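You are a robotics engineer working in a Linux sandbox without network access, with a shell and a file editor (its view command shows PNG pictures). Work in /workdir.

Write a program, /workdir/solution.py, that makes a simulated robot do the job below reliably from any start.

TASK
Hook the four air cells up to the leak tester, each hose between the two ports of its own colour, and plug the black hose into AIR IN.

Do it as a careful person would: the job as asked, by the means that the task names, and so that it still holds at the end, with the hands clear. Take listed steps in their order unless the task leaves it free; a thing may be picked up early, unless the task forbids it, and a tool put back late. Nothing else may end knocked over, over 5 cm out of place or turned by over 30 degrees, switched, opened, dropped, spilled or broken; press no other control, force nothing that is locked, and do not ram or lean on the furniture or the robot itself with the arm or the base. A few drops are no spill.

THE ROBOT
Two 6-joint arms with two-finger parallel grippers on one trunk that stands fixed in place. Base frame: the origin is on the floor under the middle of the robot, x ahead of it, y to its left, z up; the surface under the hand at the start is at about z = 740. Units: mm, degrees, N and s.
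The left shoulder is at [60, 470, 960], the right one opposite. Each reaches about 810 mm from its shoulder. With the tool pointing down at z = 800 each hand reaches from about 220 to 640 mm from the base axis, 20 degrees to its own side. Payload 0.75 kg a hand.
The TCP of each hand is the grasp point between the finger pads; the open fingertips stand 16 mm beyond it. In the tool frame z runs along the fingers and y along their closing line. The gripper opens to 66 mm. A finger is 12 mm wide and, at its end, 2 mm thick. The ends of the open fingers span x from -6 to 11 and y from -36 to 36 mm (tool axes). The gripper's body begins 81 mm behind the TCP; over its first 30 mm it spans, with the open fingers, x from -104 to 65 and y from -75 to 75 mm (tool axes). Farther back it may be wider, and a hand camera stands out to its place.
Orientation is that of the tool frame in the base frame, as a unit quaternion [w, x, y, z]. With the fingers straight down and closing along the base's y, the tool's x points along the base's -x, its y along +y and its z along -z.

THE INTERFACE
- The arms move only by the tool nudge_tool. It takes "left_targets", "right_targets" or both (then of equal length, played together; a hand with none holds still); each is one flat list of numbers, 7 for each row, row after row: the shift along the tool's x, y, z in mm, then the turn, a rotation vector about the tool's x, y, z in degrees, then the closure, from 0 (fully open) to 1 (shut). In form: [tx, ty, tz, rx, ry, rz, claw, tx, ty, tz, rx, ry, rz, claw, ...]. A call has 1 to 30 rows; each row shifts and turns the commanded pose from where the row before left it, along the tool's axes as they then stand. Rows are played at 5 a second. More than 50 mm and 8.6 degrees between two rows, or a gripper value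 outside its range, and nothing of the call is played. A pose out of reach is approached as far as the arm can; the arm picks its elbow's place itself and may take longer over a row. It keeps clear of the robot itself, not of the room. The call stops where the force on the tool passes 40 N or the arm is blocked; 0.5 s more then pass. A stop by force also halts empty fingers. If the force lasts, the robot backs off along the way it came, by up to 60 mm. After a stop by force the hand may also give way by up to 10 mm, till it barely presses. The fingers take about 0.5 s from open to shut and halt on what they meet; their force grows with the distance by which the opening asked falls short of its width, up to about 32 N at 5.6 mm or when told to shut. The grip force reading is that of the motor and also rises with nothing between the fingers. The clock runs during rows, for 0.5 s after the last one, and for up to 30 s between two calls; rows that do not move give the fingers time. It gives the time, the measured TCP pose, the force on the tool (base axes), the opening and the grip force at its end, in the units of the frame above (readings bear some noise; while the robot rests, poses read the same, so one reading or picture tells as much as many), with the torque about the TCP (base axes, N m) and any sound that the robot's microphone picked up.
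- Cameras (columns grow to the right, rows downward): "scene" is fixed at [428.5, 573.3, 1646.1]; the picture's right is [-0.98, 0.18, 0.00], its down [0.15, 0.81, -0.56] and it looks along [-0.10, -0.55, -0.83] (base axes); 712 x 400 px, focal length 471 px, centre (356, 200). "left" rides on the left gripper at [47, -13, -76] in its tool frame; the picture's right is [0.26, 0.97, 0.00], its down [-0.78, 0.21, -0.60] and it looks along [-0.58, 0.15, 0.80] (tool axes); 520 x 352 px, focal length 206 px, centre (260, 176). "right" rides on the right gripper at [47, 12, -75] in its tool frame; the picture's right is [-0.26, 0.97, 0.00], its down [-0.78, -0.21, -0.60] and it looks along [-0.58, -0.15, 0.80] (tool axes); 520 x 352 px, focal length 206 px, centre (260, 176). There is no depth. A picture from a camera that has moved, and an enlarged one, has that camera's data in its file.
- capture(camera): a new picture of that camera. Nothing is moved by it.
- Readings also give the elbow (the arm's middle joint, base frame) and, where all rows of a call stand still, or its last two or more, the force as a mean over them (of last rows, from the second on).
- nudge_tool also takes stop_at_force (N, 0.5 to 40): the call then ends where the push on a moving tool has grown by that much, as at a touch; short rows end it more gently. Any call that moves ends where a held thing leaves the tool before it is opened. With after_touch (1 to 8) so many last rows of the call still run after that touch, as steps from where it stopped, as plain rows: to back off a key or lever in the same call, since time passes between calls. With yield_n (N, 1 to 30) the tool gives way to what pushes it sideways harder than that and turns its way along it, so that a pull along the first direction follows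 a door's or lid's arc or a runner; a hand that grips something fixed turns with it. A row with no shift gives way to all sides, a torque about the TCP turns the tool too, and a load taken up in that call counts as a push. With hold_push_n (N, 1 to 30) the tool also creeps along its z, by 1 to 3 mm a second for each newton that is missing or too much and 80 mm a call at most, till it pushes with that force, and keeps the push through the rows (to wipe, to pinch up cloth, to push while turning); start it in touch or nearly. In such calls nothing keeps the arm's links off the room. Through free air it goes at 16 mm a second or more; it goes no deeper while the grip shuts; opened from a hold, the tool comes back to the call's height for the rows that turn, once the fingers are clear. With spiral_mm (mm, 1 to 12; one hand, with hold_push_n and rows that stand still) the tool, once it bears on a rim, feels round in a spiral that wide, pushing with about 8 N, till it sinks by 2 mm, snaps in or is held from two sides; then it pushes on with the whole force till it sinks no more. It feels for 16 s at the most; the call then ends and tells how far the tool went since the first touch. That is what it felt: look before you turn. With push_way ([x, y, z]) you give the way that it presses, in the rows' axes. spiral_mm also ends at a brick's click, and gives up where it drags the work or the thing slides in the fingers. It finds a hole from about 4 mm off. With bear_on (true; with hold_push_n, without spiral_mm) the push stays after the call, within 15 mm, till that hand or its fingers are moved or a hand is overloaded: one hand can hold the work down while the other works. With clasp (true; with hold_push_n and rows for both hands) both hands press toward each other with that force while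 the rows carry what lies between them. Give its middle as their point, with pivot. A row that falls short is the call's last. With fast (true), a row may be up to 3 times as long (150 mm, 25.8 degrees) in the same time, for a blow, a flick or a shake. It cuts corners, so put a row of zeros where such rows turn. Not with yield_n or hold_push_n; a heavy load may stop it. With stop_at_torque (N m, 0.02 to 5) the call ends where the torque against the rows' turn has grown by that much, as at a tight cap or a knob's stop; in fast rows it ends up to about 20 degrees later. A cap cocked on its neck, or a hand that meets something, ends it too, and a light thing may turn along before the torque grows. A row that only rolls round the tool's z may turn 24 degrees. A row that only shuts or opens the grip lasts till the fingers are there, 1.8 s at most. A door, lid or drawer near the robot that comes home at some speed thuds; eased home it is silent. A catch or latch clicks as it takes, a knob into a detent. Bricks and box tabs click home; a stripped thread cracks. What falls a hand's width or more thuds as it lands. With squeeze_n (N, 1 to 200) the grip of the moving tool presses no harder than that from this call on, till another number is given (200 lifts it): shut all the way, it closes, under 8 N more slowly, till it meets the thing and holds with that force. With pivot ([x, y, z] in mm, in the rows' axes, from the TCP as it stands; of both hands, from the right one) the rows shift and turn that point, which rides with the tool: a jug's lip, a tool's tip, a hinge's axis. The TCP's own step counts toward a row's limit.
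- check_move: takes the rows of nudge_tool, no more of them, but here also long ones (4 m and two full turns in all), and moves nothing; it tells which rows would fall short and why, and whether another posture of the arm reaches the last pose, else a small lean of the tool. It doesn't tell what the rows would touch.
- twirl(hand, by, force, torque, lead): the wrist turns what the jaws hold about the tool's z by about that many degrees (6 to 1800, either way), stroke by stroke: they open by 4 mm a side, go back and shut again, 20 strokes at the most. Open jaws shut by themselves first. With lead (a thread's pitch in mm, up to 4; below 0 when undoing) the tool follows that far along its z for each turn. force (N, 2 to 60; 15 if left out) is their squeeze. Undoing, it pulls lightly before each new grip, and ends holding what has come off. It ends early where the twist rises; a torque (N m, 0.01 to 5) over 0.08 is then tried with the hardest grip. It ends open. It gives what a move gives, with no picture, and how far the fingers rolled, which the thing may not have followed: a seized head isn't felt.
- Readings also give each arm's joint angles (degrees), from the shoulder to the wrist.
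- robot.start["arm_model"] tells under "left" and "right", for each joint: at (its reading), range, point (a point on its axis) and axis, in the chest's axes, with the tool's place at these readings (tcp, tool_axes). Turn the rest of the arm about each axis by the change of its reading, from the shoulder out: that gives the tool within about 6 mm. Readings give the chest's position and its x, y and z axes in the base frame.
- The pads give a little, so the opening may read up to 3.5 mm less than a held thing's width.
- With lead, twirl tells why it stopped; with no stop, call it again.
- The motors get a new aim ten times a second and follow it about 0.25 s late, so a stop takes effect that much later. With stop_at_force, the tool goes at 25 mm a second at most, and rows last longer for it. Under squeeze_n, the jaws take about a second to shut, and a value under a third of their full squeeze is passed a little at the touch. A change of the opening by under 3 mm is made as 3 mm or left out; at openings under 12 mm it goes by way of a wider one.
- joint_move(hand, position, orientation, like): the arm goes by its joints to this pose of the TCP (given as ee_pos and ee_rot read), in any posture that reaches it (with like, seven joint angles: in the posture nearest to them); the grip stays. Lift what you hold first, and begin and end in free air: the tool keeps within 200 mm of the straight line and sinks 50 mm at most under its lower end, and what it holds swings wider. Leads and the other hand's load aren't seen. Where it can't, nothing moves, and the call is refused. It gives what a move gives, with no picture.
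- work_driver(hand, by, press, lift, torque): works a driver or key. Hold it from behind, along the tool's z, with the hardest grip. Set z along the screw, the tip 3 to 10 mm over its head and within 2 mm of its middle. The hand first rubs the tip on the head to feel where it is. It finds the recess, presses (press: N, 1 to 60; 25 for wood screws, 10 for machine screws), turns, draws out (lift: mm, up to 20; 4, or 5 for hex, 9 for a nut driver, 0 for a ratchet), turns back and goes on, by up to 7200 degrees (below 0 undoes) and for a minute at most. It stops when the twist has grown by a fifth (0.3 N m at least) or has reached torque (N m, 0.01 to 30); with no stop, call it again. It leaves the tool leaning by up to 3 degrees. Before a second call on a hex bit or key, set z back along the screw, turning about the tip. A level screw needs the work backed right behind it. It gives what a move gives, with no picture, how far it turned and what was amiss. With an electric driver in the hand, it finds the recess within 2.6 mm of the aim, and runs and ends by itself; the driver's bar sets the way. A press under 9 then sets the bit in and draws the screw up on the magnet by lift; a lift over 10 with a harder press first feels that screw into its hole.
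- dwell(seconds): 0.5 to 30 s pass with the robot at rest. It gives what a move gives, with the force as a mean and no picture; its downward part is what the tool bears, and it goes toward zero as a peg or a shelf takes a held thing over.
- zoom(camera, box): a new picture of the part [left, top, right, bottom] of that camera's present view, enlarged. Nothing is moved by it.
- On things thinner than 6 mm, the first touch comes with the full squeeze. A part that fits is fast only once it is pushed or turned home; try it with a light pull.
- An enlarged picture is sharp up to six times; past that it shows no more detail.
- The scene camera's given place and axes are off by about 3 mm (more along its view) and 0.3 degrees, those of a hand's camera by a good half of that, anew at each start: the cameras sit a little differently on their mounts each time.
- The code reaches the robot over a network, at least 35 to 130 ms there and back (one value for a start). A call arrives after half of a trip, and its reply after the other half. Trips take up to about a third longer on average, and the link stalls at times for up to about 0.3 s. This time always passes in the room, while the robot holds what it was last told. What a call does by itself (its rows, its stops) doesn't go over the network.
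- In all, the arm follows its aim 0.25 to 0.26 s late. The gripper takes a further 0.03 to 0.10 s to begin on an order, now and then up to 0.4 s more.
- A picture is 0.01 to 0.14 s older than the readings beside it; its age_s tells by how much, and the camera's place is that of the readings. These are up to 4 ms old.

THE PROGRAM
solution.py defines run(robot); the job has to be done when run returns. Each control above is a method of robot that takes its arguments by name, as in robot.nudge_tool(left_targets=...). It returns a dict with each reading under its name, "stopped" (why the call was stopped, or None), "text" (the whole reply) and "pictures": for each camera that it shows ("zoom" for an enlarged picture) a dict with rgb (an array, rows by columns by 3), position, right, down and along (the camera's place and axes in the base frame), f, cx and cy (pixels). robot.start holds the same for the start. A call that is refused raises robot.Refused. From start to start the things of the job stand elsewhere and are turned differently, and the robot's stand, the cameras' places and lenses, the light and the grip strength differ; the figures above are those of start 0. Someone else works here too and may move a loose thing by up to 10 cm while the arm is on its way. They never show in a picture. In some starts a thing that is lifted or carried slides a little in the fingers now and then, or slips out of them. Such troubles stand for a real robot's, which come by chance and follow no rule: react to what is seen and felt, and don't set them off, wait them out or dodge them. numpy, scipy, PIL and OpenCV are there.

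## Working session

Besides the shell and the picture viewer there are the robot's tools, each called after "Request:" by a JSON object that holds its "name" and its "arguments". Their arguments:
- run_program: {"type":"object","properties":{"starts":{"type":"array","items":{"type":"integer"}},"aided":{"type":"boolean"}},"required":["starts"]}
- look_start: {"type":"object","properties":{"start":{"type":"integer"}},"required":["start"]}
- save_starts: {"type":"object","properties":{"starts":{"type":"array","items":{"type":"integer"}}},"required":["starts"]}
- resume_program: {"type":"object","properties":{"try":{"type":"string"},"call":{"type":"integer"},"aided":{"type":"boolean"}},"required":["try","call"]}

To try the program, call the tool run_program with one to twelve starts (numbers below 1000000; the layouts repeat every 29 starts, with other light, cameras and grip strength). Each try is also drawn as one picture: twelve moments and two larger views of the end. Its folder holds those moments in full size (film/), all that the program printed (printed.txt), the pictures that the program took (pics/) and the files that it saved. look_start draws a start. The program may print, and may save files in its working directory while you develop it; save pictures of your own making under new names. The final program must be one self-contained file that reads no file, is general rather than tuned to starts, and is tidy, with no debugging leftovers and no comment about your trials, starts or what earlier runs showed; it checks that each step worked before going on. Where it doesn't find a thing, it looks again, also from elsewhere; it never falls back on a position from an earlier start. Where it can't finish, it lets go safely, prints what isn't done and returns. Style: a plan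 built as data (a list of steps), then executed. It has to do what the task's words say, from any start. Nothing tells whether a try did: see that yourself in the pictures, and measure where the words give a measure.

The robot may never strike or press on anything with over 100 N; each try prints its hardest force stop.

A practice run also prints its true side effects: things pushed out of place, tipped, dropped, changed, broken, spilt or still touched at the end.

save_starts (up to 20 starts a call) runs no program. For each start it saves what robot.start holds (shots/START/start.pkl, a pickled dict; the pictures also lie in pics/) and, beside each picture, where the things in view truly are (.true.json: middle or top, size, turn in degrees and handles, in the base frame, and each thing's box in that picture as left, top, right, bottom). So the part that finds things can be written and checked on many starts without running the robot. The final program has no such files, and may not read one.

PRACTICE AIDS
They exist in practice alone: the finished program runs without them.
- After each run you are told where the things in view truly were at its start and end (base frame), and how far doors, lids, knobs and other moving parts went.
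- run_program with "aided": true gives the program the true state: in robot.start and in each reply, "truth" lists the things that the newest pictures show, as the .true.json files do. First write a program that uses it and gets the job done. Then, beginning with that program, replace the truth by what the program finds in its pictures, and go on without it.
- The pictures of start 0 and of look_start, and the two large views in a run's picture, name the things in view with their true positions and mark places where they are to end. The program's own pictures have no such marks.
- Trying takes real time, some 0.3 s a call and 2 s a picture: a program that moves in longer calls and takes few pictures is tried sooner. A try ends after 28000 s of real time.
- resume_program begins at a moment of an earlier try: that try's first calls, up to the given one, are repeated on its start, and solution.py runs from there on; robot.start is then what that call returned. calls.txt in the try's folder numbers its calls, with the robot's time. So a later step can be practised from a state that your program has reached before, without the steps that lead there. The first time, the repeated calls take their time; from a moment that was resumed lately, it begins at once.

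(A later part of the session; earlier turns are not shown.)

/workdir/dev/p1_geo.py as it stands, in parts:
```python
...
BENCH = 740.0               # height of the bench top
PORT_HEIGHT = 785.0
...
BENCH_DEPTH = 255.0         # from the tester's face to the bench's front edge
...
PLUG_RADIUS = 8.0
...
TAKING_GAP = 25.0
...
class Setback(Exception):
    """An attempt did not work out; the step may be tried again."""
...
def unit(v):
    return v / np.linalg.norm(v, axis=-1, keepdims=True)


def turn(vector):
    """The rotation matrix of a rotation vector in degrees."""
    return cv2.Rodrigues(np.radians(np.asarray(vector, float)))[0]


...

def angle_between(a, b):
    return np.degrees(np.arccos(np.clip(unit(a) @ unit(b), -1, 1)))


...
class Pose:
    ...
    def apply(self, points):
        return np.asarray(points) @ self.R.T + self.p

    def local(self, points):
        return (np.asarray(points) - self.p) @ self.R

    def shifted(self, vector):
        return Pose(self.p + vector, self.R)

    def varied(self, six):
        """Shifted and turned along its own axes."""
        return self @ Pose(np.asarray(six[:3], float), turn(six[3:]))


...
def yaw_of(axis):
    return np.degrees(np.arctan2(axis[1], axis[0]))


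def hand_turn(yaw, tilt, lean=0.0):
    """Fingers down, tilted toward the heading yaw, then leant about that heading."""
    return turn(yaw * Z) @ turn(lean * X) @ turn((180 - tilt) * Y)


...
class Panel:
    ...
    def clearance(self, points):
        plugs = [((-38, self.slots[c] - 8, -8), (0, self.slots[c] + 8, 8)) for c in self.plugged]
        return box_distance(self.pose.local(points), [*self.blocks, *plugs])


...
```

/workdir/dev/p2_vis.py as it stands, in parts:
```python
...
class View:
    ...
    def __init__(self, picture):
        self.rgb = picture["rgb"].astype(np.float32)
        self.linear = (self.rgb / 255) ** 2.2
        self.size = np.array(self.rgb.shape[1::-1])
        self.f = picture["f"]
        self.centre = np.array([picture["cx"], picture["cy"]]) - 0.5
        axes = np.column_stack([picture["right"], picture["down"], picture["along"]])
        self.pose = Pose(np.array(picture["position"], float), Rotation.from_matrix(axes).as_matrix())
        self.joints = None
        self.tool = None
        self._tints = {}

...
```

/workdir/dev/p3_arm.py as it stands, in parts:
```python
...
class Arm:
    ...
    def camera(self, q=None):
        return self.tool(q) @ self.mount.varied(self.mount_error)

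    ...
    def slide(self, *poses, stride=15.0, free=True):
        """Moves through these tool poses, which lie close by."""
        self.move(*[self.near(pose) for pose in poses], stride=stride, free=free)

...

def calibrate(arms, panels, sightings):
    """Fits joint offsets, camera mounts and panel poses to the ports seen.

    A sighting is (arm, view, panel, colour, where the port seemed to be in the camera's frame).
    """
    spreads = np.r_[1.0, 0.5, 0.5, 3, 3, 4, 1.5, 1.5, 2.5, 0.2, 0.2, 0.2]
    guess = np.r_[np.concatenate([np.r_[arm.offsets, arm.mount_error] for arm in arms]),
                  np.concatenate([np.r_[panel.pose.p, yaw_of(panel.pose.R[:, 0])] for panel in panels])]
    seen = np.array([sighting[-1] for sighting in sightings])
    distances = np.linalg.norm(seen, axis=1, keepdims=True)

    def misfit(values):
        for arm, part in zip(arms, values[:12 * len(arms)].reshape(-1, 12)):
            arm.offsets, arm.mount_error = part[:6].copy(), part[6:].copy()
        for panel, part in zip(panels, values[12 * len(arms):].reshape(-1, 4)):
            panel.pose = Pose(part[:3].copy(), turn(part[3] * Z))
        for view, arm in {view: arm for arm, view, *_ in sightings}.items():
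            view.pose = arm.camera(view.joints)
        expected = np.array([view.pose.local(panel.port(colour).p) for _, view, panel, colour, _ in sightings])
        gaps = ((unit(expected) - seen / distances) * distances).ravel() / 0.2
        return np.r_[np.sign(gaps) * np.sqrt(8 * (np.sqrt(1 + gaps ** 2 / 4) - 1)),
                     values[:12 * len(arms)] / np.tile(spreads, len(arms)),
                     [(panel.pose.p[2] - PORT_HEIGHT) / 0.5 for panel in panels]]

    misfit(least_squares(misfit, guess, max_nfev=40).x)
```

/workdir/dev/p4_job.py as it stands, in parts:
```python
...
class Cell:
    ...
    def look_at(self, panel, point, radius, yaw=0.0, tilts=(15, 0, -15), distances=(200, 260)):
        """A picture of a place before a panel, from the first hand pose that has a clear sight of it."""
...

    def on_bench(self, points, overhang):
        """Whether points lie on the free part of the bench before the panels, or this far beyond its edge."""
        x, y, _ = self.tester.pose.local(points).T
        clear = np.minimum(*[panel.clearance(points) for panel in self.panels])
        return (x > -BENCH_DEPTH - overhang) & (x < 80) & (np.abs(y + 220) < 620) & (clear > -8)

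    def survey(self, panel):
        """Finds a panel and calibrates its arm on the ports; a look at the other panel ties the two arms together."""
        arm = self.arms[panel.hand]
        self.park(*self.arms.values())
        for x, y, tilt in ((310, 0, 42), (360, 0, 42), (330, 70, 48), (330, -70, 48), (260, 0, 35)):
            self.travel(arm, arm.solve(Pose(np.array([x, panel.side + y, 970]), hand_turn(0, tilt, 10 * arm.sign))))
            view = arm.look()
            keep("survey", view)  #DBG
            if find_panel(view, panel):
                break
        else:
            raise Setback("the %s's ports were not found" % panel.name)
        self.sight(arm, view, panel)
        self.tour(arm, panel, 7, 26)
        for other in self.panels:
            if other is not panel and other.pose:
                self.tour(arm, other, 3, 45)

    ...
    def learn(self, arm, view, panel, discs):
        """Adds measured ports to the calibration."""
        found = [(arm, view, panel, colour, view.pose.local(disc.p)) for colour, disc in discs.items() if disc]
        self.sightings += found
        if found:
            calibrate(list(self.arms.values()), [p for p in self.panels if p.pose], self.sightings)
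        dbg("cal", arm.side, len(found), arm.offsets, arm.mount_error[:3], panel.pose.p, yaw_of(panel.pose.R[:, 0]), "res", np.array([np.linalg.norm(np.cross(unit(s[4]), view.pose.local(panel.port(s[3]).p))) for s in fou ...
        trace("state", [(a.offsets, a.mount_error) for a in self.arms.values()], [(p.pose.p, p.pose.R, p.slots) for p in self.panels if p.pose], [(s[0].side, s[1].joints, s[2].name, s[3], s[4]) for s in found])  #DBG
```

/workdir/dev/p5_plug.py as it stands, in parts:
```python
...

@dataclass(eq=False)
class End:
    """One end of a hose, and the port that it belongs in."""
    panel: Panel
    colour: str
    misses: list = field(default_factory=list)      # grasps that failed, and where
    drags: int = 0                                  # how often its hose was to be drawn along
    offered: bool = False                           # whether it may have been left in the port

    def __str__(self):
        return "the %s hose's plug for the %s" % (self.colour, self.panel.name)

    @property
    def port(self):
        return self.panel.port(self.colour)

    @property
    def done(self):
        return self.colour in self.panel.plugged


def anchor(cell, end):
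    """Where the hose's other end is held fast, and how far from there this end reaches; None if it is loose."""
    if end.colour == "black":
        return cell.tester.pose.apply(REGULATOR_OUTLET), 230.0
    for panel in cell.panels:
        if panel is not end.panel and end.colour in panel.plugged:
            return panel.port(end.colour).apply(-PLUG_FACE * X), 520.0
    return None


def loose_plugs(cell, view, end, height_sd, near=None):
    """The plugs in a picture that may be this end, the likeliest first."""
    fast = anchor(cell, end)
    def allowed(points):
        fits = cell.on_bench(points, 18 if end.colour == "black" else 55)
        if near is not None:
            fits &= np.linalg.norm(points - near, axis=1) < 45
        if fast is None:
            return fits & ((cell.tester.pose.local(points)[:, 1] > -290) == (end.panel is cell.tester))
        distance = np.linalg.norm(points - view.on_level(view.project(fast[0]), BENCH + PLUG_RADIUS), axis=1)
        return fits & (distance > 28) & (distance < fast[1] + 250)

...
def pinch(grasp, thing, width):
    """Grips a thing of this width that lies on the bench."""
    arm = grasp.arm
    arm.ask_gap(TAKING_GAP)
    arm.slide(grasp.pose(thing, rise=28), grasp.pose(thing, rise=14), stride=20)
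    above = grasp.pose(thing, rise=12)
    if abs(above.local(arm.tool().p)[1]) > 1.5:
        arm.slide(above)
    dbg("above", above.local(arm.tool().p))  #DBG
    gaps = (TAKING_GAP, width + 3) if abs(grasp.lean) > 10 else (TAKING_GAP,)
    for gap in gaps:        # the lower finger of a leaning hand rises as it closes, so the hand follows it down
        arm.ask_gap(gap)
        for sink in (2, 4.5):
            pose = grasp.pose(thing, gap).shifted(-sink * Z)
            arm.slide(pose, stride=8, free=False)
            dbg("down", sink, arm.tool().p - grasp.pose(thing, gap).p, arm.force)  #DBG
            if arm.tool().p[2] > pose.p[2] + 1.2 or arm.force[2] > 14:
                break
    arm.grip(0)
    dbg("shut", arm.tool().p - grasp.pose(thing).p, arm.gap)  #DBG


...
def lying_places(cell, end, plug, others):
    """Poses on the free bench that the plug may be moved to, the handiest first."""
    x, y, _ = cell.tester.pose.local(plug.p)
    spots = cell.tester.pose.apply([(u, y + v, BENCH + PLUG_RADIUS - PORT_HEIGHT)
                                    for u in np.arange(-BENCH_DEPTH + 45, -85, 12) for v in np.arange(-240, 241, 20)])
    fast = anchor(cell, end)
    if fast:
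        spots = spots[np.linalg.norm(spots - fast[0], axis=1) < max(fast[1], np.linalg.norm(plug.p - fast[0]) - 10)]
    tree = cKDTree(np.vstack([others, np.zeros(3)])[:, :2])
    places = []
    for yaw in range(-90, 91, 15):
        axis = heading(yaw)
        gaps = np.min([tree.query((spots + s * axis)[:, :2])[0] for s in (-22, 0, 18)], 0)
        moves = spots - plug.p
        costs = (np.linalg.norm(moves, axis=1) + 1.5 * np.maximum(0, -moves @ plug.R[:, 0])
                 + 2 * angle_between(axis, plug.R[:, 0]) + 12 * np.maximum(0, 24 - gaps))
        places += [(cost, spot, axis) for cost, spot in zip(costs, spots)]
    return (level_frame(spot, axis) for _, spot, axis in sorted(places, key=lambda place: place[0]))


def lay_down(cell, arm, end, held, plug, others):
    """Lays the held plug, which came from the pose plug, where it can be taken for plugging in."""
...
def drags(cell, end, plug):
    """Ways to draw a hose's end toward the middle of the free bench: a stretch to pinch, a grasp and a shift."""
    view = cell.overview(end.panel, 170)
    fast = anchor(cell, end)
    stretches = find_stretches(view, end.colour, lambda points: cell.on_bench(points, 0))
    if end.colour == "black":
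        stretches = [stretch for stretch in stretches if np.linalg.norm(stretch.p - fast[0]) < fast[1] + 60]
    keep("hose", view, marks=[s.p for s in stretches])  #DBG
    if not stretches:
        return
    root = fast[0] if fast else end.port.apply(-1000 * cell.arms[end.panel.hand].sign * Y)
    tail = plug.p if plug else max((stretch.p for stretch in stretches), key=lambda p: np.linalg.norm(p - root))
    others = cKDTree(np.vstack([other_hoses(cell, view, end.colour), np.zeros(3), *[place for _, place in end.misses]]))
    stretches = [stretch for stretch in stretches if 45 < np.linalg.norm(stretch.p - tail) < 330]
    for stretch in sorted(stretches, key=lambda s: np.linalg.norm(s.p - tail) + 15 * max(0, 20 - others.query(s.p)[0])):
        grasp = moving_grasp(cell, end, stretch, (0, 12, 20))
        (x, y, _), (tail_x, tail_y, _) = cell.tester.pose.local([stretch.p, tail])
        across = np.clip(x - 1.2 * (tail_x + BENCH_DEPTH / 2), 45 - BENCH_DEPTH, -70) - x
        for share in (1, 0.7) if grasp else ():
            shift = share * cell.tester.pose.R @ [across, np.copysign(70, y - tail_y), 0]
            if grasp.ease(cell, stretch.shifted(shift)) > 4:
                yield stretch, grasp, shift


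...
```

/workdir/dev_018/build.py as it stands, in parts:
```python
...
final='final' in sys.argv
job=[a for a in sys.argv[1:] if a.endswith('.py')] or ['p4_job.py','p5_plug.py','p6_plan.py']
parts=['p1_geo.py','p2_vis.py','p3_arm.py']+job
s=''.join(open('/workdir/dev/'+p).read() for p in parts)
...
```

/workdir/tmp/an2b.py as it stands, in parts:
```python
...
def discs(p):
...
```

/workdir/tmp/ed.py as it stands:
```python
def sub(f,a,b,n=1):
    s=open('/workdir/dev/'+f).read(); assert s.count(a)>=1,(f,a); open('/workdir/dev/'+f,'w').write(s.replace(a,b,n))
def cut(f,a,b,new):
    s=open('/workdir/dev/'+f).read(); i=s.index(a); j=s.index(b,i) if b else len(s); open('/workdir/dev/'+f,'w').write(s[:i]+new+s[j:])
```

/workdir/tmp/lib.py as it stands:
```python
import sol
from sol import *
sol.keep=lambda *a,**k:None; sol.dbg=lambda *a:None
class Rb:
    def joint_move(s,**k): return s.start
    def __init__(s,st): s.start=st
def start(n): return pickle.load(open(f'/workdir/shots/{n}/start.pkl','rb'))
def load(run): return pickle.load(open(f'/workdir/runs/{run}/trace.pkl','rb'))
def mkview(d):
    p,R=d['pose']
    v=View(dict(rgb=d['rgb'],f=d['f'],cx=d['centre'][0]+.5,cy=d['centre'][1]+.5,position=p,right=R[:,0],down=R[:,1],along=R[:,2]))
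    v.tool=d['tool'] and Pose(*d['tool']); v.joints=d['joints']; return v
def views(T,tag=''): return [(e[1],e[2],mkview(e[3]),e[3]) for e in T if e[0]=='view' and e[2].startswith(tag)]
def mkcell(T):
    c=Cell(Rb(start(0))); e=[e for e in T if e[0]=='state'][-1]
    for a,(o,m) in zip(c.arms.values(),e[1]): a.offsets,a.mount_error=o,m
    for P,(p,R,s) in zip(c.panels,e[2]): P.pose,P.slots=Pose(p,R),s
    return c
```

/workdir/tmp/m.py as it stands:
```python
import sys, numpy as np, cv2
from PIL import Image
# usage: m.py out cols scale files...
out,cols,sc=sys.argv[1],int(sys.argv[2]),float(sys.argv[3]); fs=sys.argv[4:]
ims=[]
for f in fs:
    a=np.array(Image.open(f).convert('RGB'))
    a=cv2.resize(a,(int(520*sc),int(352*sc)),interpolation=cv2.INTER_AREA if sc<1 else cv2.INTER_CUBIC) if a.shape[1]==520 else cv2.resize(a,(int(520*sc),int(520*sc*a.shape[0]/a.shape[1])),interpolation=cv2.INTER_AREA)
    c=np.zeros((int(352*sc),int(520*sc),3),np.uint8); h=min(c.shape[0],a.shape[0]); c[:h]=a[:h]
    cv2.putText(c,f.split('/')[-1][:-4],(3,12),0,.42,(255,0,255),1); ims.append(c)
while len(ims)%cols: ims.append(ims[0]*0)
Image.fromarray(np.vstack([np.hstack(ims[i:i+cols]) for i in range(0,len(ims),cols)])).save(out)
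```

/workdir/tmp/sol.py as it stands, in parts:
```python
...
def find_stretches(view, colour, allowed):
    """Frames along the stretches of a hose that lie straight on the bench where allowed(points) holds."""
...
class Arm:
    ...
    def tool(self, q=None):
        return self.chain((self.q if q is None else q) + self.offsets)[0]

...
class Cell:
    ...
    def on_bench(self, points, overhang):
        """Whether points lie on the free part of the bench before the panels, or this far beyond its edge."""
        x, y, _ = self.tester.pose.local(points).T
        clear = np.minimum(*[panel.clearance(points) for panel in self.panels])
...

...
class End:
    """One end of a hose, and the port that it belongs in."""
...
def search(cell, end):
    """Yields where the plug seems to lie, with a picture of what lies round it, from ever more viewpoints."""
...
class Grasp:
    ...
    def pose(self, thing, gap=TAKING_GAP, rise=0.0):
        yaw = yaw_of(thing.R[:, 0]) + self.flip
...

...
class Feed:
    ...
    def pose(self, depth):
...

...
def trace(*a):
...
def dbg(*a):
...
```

View /workdir/tmp/a.png

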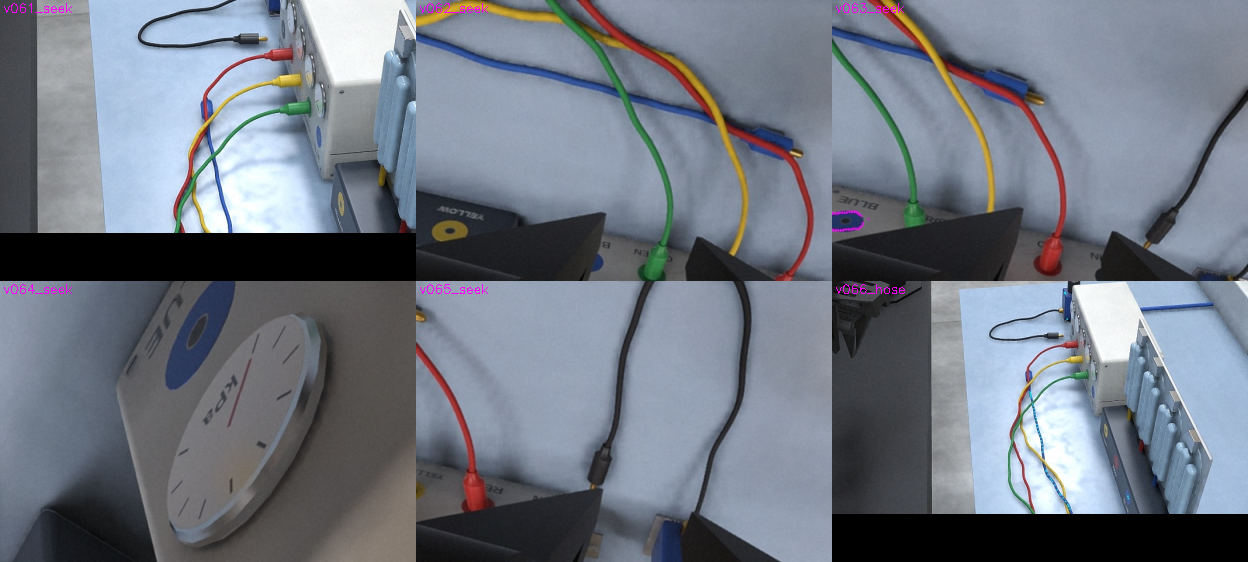

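```bash
cd /workdir/tmp; cat > t51.py <<'E'
from lib import *
T=load('020_start124'); c=mkcell(T)
v=[x for x in views(T) if x[0]==66][0][2]
c.tester.plugged={'red','green','yellow'}; c.rack.plugged={'green'}
end=End(c.tester,'blue')
S=find_stretches(v,'blue',lambda p:c.on_bench(p,0))
print(c.tester.pose.p)
for s in S: print(s.p.round(),round(yaw_of(s.R[:,0])), c.tester.pose.local(s.p).round())
E
python3 t51.py | awk 'NR<4||NR%3==0'; cd ..; python3 tmp/m.py tmp/a.png 1 2 runs/020_start124/v066*
```

```text
[516.87 158.77 783.77]
[ 386. -126.  743.] 98 [-134. -284.  -41.]
[387.  99. 743.] 90 [-131.  -58.  -41.]
[ 391. -145.  743.] 112 [-129. -302.  -41.]
[388. -76. 743.] -94 [-132. -234.  -41.]
[390. -45. 743.] 91 [-129. -202.  -41.]
[388. -15. 743.] 94 [-131. -172.  -41.]
[387.  15. 743.] 92 [-131. -142.  -41.]
[388.  43. 743.] -91 [-131. -114.  -41.]
[387.  67. 743.] 91 [-131.  -90.  -41.]
[387. 104. 743.] -91 [-131.  -53.  -41.]
[ 401. -176.  743.] 103 [-120. -333.  -41.]
[ 394. -151.  743.] 111 [-127. -308.  -41.]
[ 411. -205.  743.] 111 [-110. -362.  -41.]
[ 415. -223.  743.] 97 [-106. -380.  -41.]
[ 525. -214.  743.] -98 [   3. -373.  -41.]
[ 526. -209.  743.] -96 [   4. -367.  -41.]
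[538. 521. 743.] 88 [ 25. 362. -41.]
```

View /workdir/tmp/a.png

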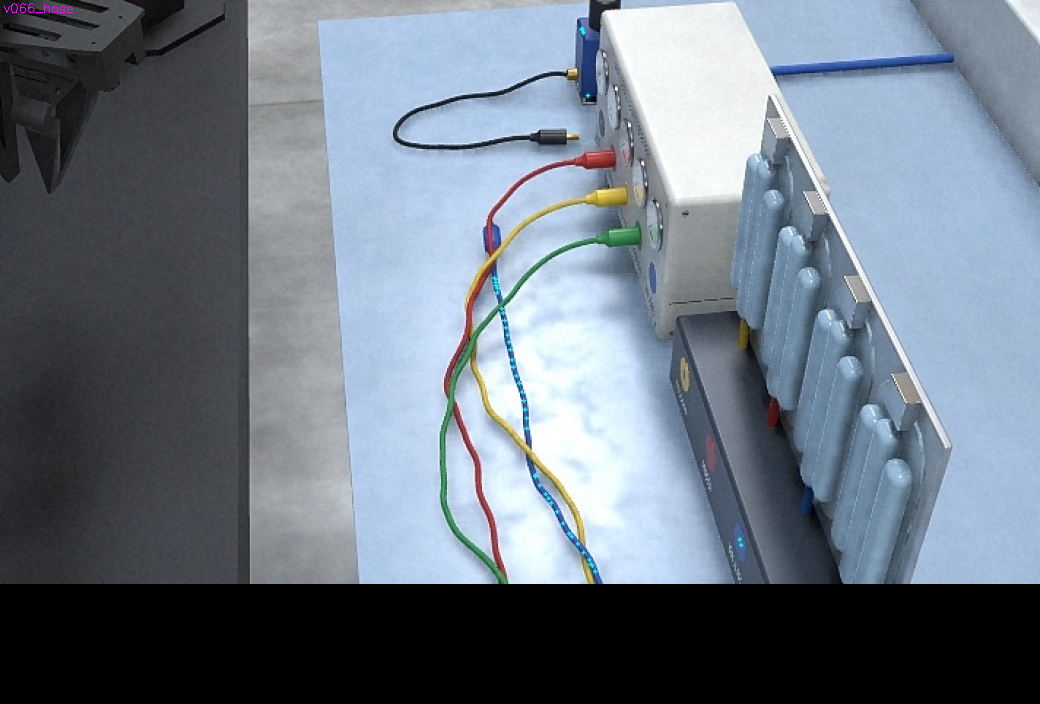

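```bash
cd /workdir; R=runs/020_start133; python3 tmp/m.py tmp/a.png 3 0.8 $R/v046* $R/v050* $R/v051* $R/v052* $R/v053* $R/v055*; sed -n 138,162p $R/dbg.txt | cut -c1-230; grep "^cal" $R/dbg.txt | sed -n '20,24p' | cut -c1-200; cat > tmp/t52.py <<'E'
from lib import *
T=load('020_start133'); c=mkcell(T)
on=False
for e in T:
    if e[0]=='view': 
        on = 52<=e[1]<53
    if on and e[0]=='send':
        a=c.arms[e[1]]; t=a.tool(e[4]); print(e[2],t.p,a.tool(e[3]).p,e[5][e[1]+'_force'],e[5][e[1]+'_torque'],e[5]['stopped'],c.clearance(t),e[4], e[5][e[1]+'_elbow'])
print(c.tester.pose.p,c.rack.pose.p)
E
cd tmp; python3 t52.py
```

```text
push 3.50 [-0.45  0.2  -1.34] [-10.5  -1.7   4. ] False
push 7.00 [-0.4   0.11 -1.26] [-5.3  5.4  1.6] False
push 10.50 [-0.27  0.04 -1.29] [-0.5 16.9 -3.9] False
align -10 [-11.16  -0.81  -0.79] [0.   0.75] [12.7 15.1 -8.5]
STOP stopped in row 1 (right hand): the held thing left the tool; the commanded pose is now the measured one [] [514.2  -60.97 803.76]
resynced [513.99 -60.37 803.85] [-0.03 -1.91 -0.5   0.02 -0.18 -0.22] [ 0.   1.4 -2.2]
SETBACK the blue hose's plug for the tester has left the fingers
===== connect the blue hose's plug for the tester 8 t 216.60
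  pic 48 seat
seat blue 0.00 [-174.99    0.03    0.16] [ 0.87  0.06 -1.36]
  pic 49 seat
seat blue 0.00 [-173.03    0.03    0.12] [ 1.4   0.11 -0.95]
  pic 50 seek
seek [(527.7, -10.7, 748.0, 14, -4)]
  pic 51 seek
seek [(518.9, -17.8, 745.8, 22, -1)]
GRASP right 40 0 0.00 direct ease 13.43
  pic 52 seek
seek [(521.1, -15.6, 748.0, 18, -4)]
above [-11.04   6.22 -10.2 ]
STOP stopped in row 4 (right hand): the force on the tool passed its limit at 40 N (the readings are from after the stop); the commanded pose is now the measured one [] [513.74  -8.83 784.76]
resynced [513.53  -9.24 784.77] [-0.46 -0.74 -0.49 -0.16 -0.13 -0.02] [-9.1 -3.1  8. ]
SETBACK the right arm was held up
===== connect the blue hose's plug for the tester 7 t 254.40
  pic 53 seek
cal left 1 [ 0.86  0.28 -0.36 -2.5   2.07  2.49] [-0.66  0.64  0.52] [559.4   55.61 785.2 ] -0.28 res [0.23]
cal right 0 [-0.1  -0.24  0.61  0.38  1.07  0.46] [ 1.28 -0.86 -0.2 ] [559.4   55.61 785.2 ] -0.28 res []
cal right 1 [-0.1  -0.23  0.6   0.38  1.08  0.47] [ 1.33 -0.78 -0.18] [559.39  55.63 785.1 ] -0.30 res [0.33]
cal right 0 [-0.1  -0.23  0.6   0.38  1.08  0.47] [ 1.33 -0.78 -0.18] [559.39  55.63 785.1 ] -0.30 res []
cal right 1 [-0.1  -0.22  0.59  0.38  1.08  0.47] [ 1.39 -0.78 -0.19] [559.38  55.65 785.05] -0.31 res [0.19]
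2 [511.44 -12.5  784.68] [517.06 -15.79 779.79] [-18.9, -21.0, 16.1] [0.39, 0.05, 0.22] None 27.740723621104447 [ 51.75  52.73  69.01 -45.85  28.35  67.43] [230.0, -254.0, 1094.9]
2 [511.35 -12.6  783.88] [515.   -21.22 768.59] [-15.2, -10.5, 19.0] [-0.04, -0.05, -0.03] None 27.843293411458504 [ 51.73  52.77  69.12 -46.04  28.16  67.79] [230.0, -254.0, 1094.1]
4 [513.69  -9.21 784.12] [518.27 -20.43 755.85] [-6.1, -3.5, 7.4] [0.28, 0.05, 0.28] stopped in row 4 (right hand): the force on the tool passed its limit at 40 N (the readings are from after the stop); the commanded pose is now the measured one 25.440094597061748 [ 51.97  53.43  68.25 -47.96  28.22  69.82] [229.9, -252.0, 1091.0]
19 [ 113.29 -193.66 1098.67] [ 110.88 -197.05 1103.43] [1.9, 8.3, 3.3] [0.3, -0.16, -0.04] None 216.45472120629324 [ 79.1  -13.28  96.58  -0.24  96.52  19.6 ] [57.9, -481.1, 1266.0]
[559.25  55.62 784.89] [ 558.39 -304.49  783.8 ]
```

View /workdir/tmp/a.png

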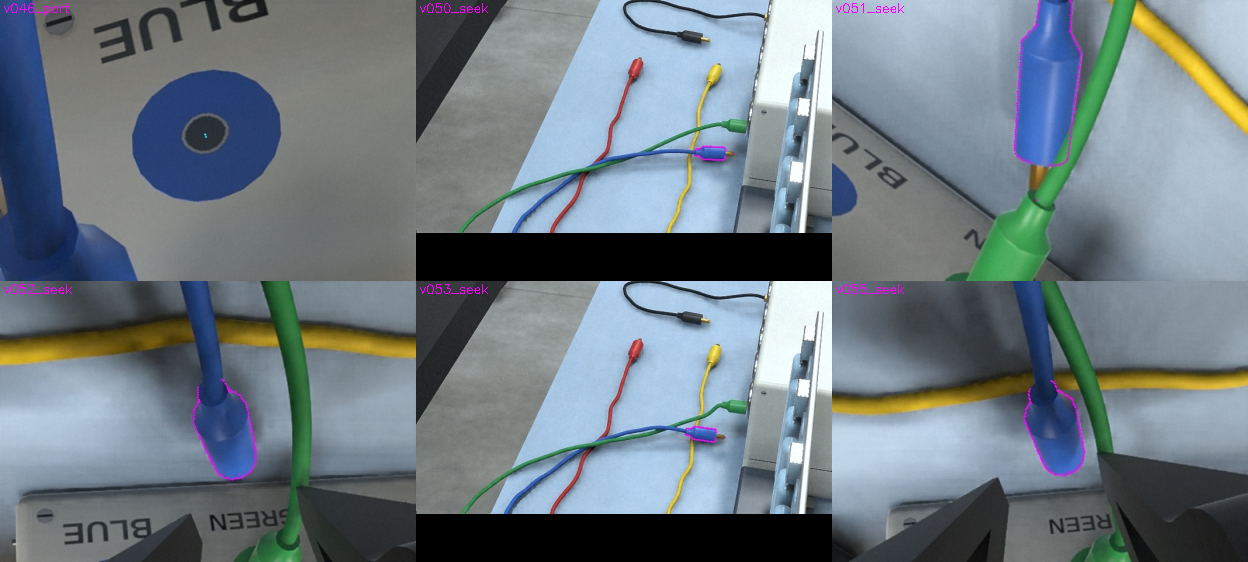

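```bash
cd /workdir; grep -h "^above" runs/018_*/dbg.txt runs/019_*/dbg.txt runs/020_*/dbg.txt | tr -d '[]' | python3 -c "
import sys,numpy as np
a=np.array([[float(x) for x in l.split()[1:]] for l in sys.stdin]); n=np.linalg.norm(a,axis=1); print(len(n),np.percentile(n,[50,90,95,99]),np.sort(n)[-14:].round(1))"; grep -n -A6 "^above" runs/018_*/dbg.txt runs/019_*/dbg.txt runs/020_*/dbg.txt | python3 -c "
import sys,re,numpy as np
B=sys.stdin.read().split('--\n')
for b in B:
    l=b.splitlines(); v=np.array([float(x) for x in re.search(r'\[(.*)\]',l[0]).group(1).split()])
    if np.linalg.norm(v)>6: print(l[0][:60], '|', ' | '.join(x.split('-',2)[2][:46] for x in l[1:] if 'shut' in x or 'lifted' in x or 'SETB' in x or 'STOP' in x))"
```

```text
353 [2.0852338  3.76108498 4.52637208 6.99889251] [ 5.1  5.1  5.3  5.4  5.5  6.1  6.4  6.5  6.6  7.   7.   7.4 11.7 16.3]
runs/018_start13/dbg.txt:398:above [-4.11 -4.46  0.64] | shut [ 1.33 -0.71  0.91] 14.50 | lifted 14.50
runs/018_start24/dbg.txt:361:above [ 0.48  4.66 -5.17] | shut [ 1.04 -3.23  0.02] 14.60 | lifted 14.60
runs/018_start4/dbg.txt:404:above [-5.29 -3.21  1.53] | shut [ 0.29 -2.4   1.12] 14.40 | lifted 14.40
runs/019_start13/dbg.txt:423:above [-4.57 -4.68  0.82] | shut [ 2.3  -1.96  1.19] 14.50 | lifted 14.50 back 25.00
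runs/019_start15/dbg.txt:455:above [-6.05 -2.13  1.29] | shut [ 0.5  -0.15 -0.66] 14.50 | lifted 14.50 back 25.00
runs/019_start24/dbg.txt:395:above [-10.08  -0.3   -6.02] | SETBACK the right arm was held up
runs/020_start116/dbg.txt:470:above [-6.54 -3.45  0.49] | shut [ 1.78 -0.22  2.03] 14.40 | lifted 14.40 back 25.00
runs/020_start122/dbg.txt:254:above [-0.45  6.92 -1.11] | shut [2.93 3.14 1.15] 17.30 | lifted 17.30 back 25.00 | SETBACK the yellow hose's plug for the rack is
runs/020_start133/dbg.txt:157:above [-11.04   6.22 -10.2 ] | STOP stopped in row 4 (right hand): the force  | SETBACK the right arm was held up
```

```bash
cd /workdir/tmp; cat > e60.py <<'E'
from ed import *
cut('p3_arm.py','def calibrate(arms',None,'''@dataclass
class Sighting:
    """The ports of a panel that one picture showed: where each colour seemed to be in the camera's frame."""
    arm: Arm
    joints: np.ndarray
    panel: Panel
    ports: dict

    def gaps(self):
        """How far the ports lie beside their lines of sight, as the calibration now stands."""
        seen = np.array(list(self.ports.values()))
        expected = self.arm.camera(self.joints).local([self.panel.port(colour).p for colour in self.ports])
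        return (unit(expected) * np.linalg.norm(seen, axis=1, keepdims=True) - seen).ravel()


def calibrate(arms, panels, sightings):
    """Fits joint offsets, camera mounts and panel poses to the ports seen."""
    spreads = np.r_[1.0, 0.5, 0.5, 3, 3, 4, 1.5, 1.5, 2.5, 0.2, 0.2, 0.2]
    guess = np.r_[np.concatenate([np.r_[arm.offsets, arm.mount_error] for arm in arms]),
                  np.concatenate([np.r_[panel.pose.p, yaw_of(panel.pose.R[:, 0])] for panel in panels])]

    def misfit(values):
        for arm, part in zip(arms, values[:12 * len(arms)].reshape(-1, 12)):
            arm.offsets, arm.mount_error = part[:6].copy(), part[6:].copy()
        for panel, part in zip(panels, values[12 * len(arms):].reshape(-1, 4)):
            panel.pose = Pose(part[:3].copy(), turn(part[3] * Z))
        gaps = np.concatenate([sighting.gaps() for sighting in sightings]) / 0.2
        return np.r_[np.sign(gaps) * np.sqrt(8 * (np.sqrt(1 + gaps ** 2 / 4) - 1)),
                     values[:12 * len(arms)] / np.tile(spreads, len(arms)),
                     [(panel.pose.p[2] - PORT_HEIGHT) / 0.5 for panel in panels]]

    misfit(least_squares(misfit, guess, max_nfev=40).x)
''')
cut('p4_job.py','''        found = [(arm, view''',None,'''        ports = {colour: view.pose.local(disc.p) for colour, disc in discs.items() if disc}
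        if ports:
            self.sightings.append(Sighting(arm, view.joints, panel, ports))
            calibrate(list(self.arms.values()), [found for found in self.panels if found.pose], self.sightings)
            view.pose = arm.camera(view.joints)
        dbg("cal", arm.side, len(ports), arm.offsets, arm.mount_error[:3], panel.pose.p, yaw_of(panel.pose.R[:, 0]), "res", np.linalg.norm(self.sightings[-1].gaps().reshape(-1, 3), axis=1) if ports else [])  #DBG
        trace("state", [(a.offsets, a.mount_error) for a in self.arms.values()], [(p.pose.p, p.pose.R, p.slots) for p in self.panels if p.pose], [(arm.side, view.joints, panel.name, c, s) for c, s in ports.items()])  #DBG
''')
cut('p4_job.py','    def on_bench(','    def survey(','''    def on_bench(self, view, points, overhang, margin):
        """Whether points lie on the bench before the panels, or this far beyond its edge,
        with a line of sight that passes the panels by this margin."""
        x, y, _ = self.tester.pose.local(points).T
        fits = (x > -BENCH_DEPTH - overhang) & (x < 80) & (np.abs(y + 220) < 620)
        for height in np.arange(0, min(260, view.pose.p[2] - BENCH), 12):
            along = points + (view.pose.p - points) * height / (view.pose.p[2] - BENCH)
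            for panel in self.panels:
                fits &= panel.clearance(along) > margin
        return fits

''')
sub('p5_plug.py','cell.on_bench(points, 18 if end.colour == "black" else 55)','cell.on_bench(view, points, 18 if end.colour == "black" else 55, -8)')
sub('p5_plug.py','cell.on_bench(points, 0))','cell.on_bench(view, points, 0, 5))')
sub('p5_plug.py','''    gaps = (TAKING_GAP, width + 3)''','''    if np.linalg.norm(arm.tool().p - above.p) > 9.5:
        raise Setback("something is in the way of the fingers")
    gaps = (TAKING_GAP, width + 3)''')
sub('p5_plug.py','''    x, y, _ = cell.tester.pose.local(plug.p)
    spots''','''    y = cell.tester.pose.local(plug.p)[1]
    spots''')
E
python3 e60.py; cd ..; python3 dev/build.py; cat dev/build.py tmp/lint.py; python3 tmp/lint.py; cd tmp; cat > t53.py <<'E'
from lib import *
import glob,time
# on_bench with line of sight: does it throw away any plug that was used?
n=0
for r in sorted(glob.glob('/workdir/runs/020_*/trace.pkl')):
    run=r.split('/')[3]; T=load(run); c=mkcell(T)
    for k,tag,v,d in views(T,'seek'):
        for p,R in d['plugs']:
            n+=1
            if not c.on_bench(v,np.array([p]),55,-8)[0]: print(run,k,d['colour'],c.tester.pose.local(p).round())
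print(n)
T=load('020_start124'); c=mkcell(T)
v=[x for x in views(T) if x[0]==66][0][2]
t=time.time(); S=find_stretches(v,'blue',lambda p:c.on_bench(v,p,0,5)); print(time.time()-t, np.ptp([s.p for s in S],axis=0))
c.tester.plugged={'red','green','yellow'}; c.rack.plugged={'green'}
c.overview=lambda *a:v
for i,(s,g,sh) in zip(range(2),drags(c,End(c.tester,'blue'),None)): print(s.p,g.arm.side,g.tilt,g.lean,sh)
E
python3 t53.py
```

```text
import sys,re
final='final' in sys.argv
job=[a for a in sys.argv[1:] if a.endswith('.py')] or ['p4_job.py','p5_plug.py','p6_plan.py']
parts=['p1_geo.py','p2_vis.py','p3_arm.py']+job
s=''.join(open('/workdir/dev/'+p).read() for p in parts)
if final: s=''.join(l for l in s.splitlines(True) if not l.rstrip().endswith('#DBG'))
else: s+=open('/workdir/dev/dbg.py').read()
compile(s,'solution.py','exec'); open('/workdir/solution.py','w').write(s); open('/workdir/tmp/sol.py','w').write(s)
import ast,sys,builtins,re
src=open(sys.argv[1] if len(sys.argv)>1 else '/workdir/solution.py').read(); t=ast.parse(src)
names=[n for n in ast.walk(t) if isinstance(n,ast.Name)]
defined=set(dir(builtins))|{n.id for n in names if not isinstance(n.ctx,ast.Load)}|{n.name for n in ast.walk(t) if isinstance(n,(ast.FunctionDef,ast.ClassDef))}|{a.arg for a in ast.walk(t) if isinstance(a,ast.arg)}|{(a.asname or a.name).split('.')[0] for a in ast.walk(t) if isinstance(a,ast.alias)}|{h.name for h in ast.walk(t) if isinstance(h,ast.ExceptHandler)}
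loaded={n.id for n in names if isinstance(n.ctx,ast.Load)}|{n.attr for n in ast.walk(t) if isinstance(n,ast.Attribute) and isinstance(n.ctx,ast.Load)}
print('undefined',{n.id for n in names if isinstance(n.ctx,ast.Load)}-defined)
print('unused',sorted((defined-set(dir(builtins))|{n.attr for n in ast.walk(t) if isinstance(n,ast.Attribute) and isinstance(n.ctx,ast.Store)})-loaded-{None}))
for f in ast.walk(t):
    if isinstance(f,ast.FunctionDef):
        st={n.id for n in ast.walk(f) if isinstance(n,ast.Name) and isinstance(n.ctx,ast.Store)}|{a.arg for a in f.args.args}
        u=st-{n.id for n in ast.walk(f) if isinstance(n,ast.Name) and isinstance(n.ctx,ast.Load)}-{'_','self'}
        if u: print('  local unused',f.name,u)
print('long lines',[i+1 for i,l in enumerate(src.splitlines()) if len(l)>120 and '#DBG' not in l], len(src.splitlines()))
undefined set()
unused ['_', '__init__', '__matmul__', '__str__', 'run', 'time']
long lines [510, 647, 779, 980, 1139, 1353, 1439, 1622, 1634, 1635, 1638] 1641
020_start116 92 red [  86. -241.  -38.]
020_start116 95 red [  86. -242.  -38.]
020_start122 25 blue [  7. 263. -36.]
020_start122 61 red [  70. -221.  -36.]
020_start122 83 red [  75. -233.  -36.]
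020_start124 63 blue [  34. -138.  -33.]
020_start124 69 blue [  35. -138.  -34.]
020_start124 75 blue [  35. -137.  -34.]
020_start134 25 blue [ 68. 243. -37.]
020_start134 47 blue [ 68. 243. -37.]
020_start138 93 black [  77. -180.  -37.]
507
0.038381099700927734 [ 28.96 333.18   0.  ]
[387.35   3.92 743.  ] left -15 0 [  3.13 -48.97   0.  ]
[387.51  42.76 743.  ] left 0 0 [  3.13 -48.97   0.  ]
```

```bash
cd /workdir; for f in runs/018_*/dbg.txt runs/019_*/dbg.txt runs/020_*/dbg.txt; do awk -v f=$f '/^=====/{cur=$2" "$4" "$9} /^DRAG/{n[cur]++} /^lay/{m[cur]++} END{s=""; for(k in n) s=s" ["k": "n[k]" drag]"; for(k in m) s=s" ["k": "m[k]" lay]"; if(s) print f, s}' $f; done | sed 's/runs.//; s/.dbg.txt//'; awk 'length>120 && !/#DBG/ {print FILENAME": "FNR": "$0}' dev/p[1-6]*.py
```

```text
018_start10  [connect red tester: 1 drag] [connect red rack: 1 lay] [connect green rack: 1 lay] [connect green tester: 1 lay]
018_start11  [connect blue tester: 1 lay] [connect green tester: 1 lay]
018_start13  [connect red rack: 1 lay] [connect green rack: 1 lay]
018_start14  [connect blue tester: 1 lay]
018_start15  [connect blue tester: 2 lay]
018_start16  [connect yellow tester: 1 lay]
018_start2  [connect yellow tester: 3 drag] [connect blue rack: 1 lay] [connect green tester: 2 lay]
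018_start24  [connect green tester: 1 drag] [connect green tester: 1 lay] [connect red tester: 1 lay]
018_start3  [connect green tester: 1 lay] [connect yellow tester: 1 lay]
018_start4  [connect yellow rack: 1 lay] [connect red rack: 1 lay] [connect yellow tester: 1 lay]
018_start5  [connect yellow tester: 1 lay]
018_start7  [connect blue tester: 3 lay] [connect green tester: 2 lay] [connect yellow tester: 1 lay]
019_start11  [connect blue rack: 1 drag] [connect blue tester: 1 lay]
019_start13  [connect red rack: 1 lay] [connect green rack: 1 lay]
019_start15  [connect blue tester: 1 lay]
019_start2  [connect blue rack: 6 drag] [secure blue rack: 4 drag] [connect red rack: 1 lay] [connect green tester: 1 lay]
019_start24  [connect green tester: 2 drag] [connect green tester: 1 lay] [connect red tester: 1 lay]
019_start7  [connect blue tester: 1 lay] [connect yellow tester: 1 lay]
020_start116  [connect blue tester: 1 drag] [connect blue rack: 1 lay] [connect red rack: 1 lay] [rescue green rack: 1 lay] [connect green tester: 1 lay]
020_start124  [connect yellow tester: 1 lay]
020_start125  [connect yellow rack: 1 drag] [connect green rack: 1 drag] [connect yellow tester: 1 lay]
020_start128  [connect blue rack: 1 drag] [connect yellow tester: 1 lay]
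020_start133  [connect blue tester: 1 drag]
020_start134  [connect yellow tester: 1 lay]
020_start135  [connect blue tester: 1 drag] [rescue red rack: 1 drag] [connect yellow tester: 1 drag]
020_start136  [connect yellow rack: 1 lay] [connect red rack: 1 lay] [connect green rack: 1 lay] [connect green tester: 1 lay]
020_start137  [connect yellow tester: 1 lay]
020_start138  [connect yellow tester: 1 lay]
020_start2  [connect green tester: 1 lay]
dev/p3_arm.py: 31:         self.home = chest @ Pose(np.array(model["tcp"]), Rotation.from_matrix(np.array(model["tool_axes"]).T).as_matrix())
dev/p3_arm.py: 168:         return (np.degrees(force) @ jacobian[:3] + np.cross(point - tool.p, force) @ jacobian[3:]) / 1000 / self.STIFFNESS
dev/p4_job.py: 41:         hubs = [arm.solve(Pose(np.array([300, arm.sign * y, z]), hand_turn(0, 10))) for y, z in ((150, 930), (300, 930), (200, 1030))]
dev/p5_plug.py: 73:                 view = cell.look_at(panel, panel.pose.apply([-BENCH_DEPTH / 2, y, BENCH - PORT_HEIGHT]), 150, distances=(290, 240))
dev/p5_plug.py: 232:     """Lifts a plug, drawing it back first from under any hose that crosses its nipple. Gives its pose in the fingers."""
dev/p5_plug.py: 446:         lay_down(cell, feed.arm, end, feed.held, end.port.varied([-150, 0, BENCH + PLUG_RADIUS - PORT_HEIGHT, 0, 0, 0]), others)
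dev/p5_plug.py: 532:         arm.slide(*[grasp.pose(stretch).shifted(share * shift + up * Z) for share, up in ((0.5, 40), (1, 30), (1, 6))], free=False)
```

```bash
cd /workdir/tmp; cat > e61.py <<'E'
from ed import *
sub('p3_arm.py','''        self.home = chest @ Pose(np.array(model["tcp"]), Rotation.from_matrix(np.array(model["tool_axes"]).T).as_matrix())''',
'''        self.home = chest @ Pose(np.array(model["tcp"]), squared(np.array(model["tool_axes"]).T))''')
sub('p2_vis.py','Rotation.from_matrix(axes).as_matrix()','squared(axes)')
sub('p1_geo.py','''def angle_between(''','''def squared(axes):
    """The rotation matrix nearest to these rounded axes."""
    return Rotation.from_matrix(axes).as_matrix()


def angle_between(''')
sub('p3_arm.py','''        return (np.degrees(force) @ jacobian[:3] + np.cross(point - tool.p, force) @ jacobian[3:]) / 1000 / self.STIFFNESS''',
'''        torques = (np.degrees(force) @ jacobian[:3] + np.cross(point - tool.p, force) @ jacobian[3:]) / 1000
        return torques / self.STIFFNESS''')
sub('p4_job.py','''hand_turn(0, 10))) for y, z in''','''hand_turn(0, 10)))
                for y, z in''')
sub('p5_plug.py','''            try:
                view = cell.look_at(panel, panel.pose.apply([-BENCH_DEPTH / 2, y, BENCH - PORT_HEIGHT]), 150, distances=(290, 240))''',
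'''            spot = panel.pose.apply([-BENCH_DEPTH / 2, y, BENCH - PORT_HEIGHT])
            try:
                view = cell.look_at(panel, spot, 150, distances=(290, 240))''')
sub('p5_plug.py','Lifts a plug, drawing it back first from under any hose that crosses its nipple. Gives its pose in the fingers.','Draws a plug back from under any hose that crosses its nipple and lifts it. Gives its pose in the fingers.')
sub('p5_plug.py','''        lay_down(cell, feed.arm, end, feed.held, end.port.varied([-150, 0, BENCH + PLUG_RADIUS - PORT_HEIGHT, 0, 0, 0]), others)''',
'''        before_port = end.port.varied([-150, 0, BENCH + PLUG_RADIUS - PORT_HEIGHT, 0, 0, 0])
        lay_down(cell, feed.arm, end, feed.held, before_port, others)''')
sub('p5_plug.py','''        arm.slide(*[grasp.pose(stretch).shifted(share * shift + up * Z) for share, up in ((0.5, 40), (1, 30), (1, 6))], free=False)''',
'''        way = [grasp.pose(stretch).shifted(share * shift + up * Z) for share, up in ((0.5, 40), (1, 30), (1, 6))]
        arm.slide(*way, free=False)''')
E
python3 e61.py; cd ..; python3 dev/build.py; python3 tmp/lint.py; cd tmp; cat > t54.py <<'E'
from lib import *
import time
T=load('020_start124'); c0=mkcell(T); c=mkcell(T)
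for a in c.arms.values(): a.offsets=np.zeros(6); a.mount_error=np.zeros(6)
P={p.name:p for p in c.panels}
S=[Sighting(c.arms[e[3][0][0]],e[3][0][1],P[e[3][0][2]],{s[3]:s[4] for s in e[3]}) for e in T if e[0]=='state' and e[3]]
t=time.time(); calibrate(list(c.arms.values()),list(c.panels),S); print(len(S),time.time()-t)
for k in c.arms: print(c.arms[k].offsets,c0.arms[k].offsets)
E
python3 t54.py
```

```text
undefined set()
unused ['_', '__init__', '__matmul__', '__str__', 'run', 'time']
long lines [1632, 1644, 1645, 1648] 1651
28 2.340057849884033
[-1.34 -0.07  0.23  2.05  0.29 -3.12] [-1.34 -0.04  0.21  2.05  0.31 -3.12]
[-0.06  0.03  0.36  1.51 -2.66 -2.2 ] [-0.06  0.04  0.36  1.51 -2.68 -2.17]
```

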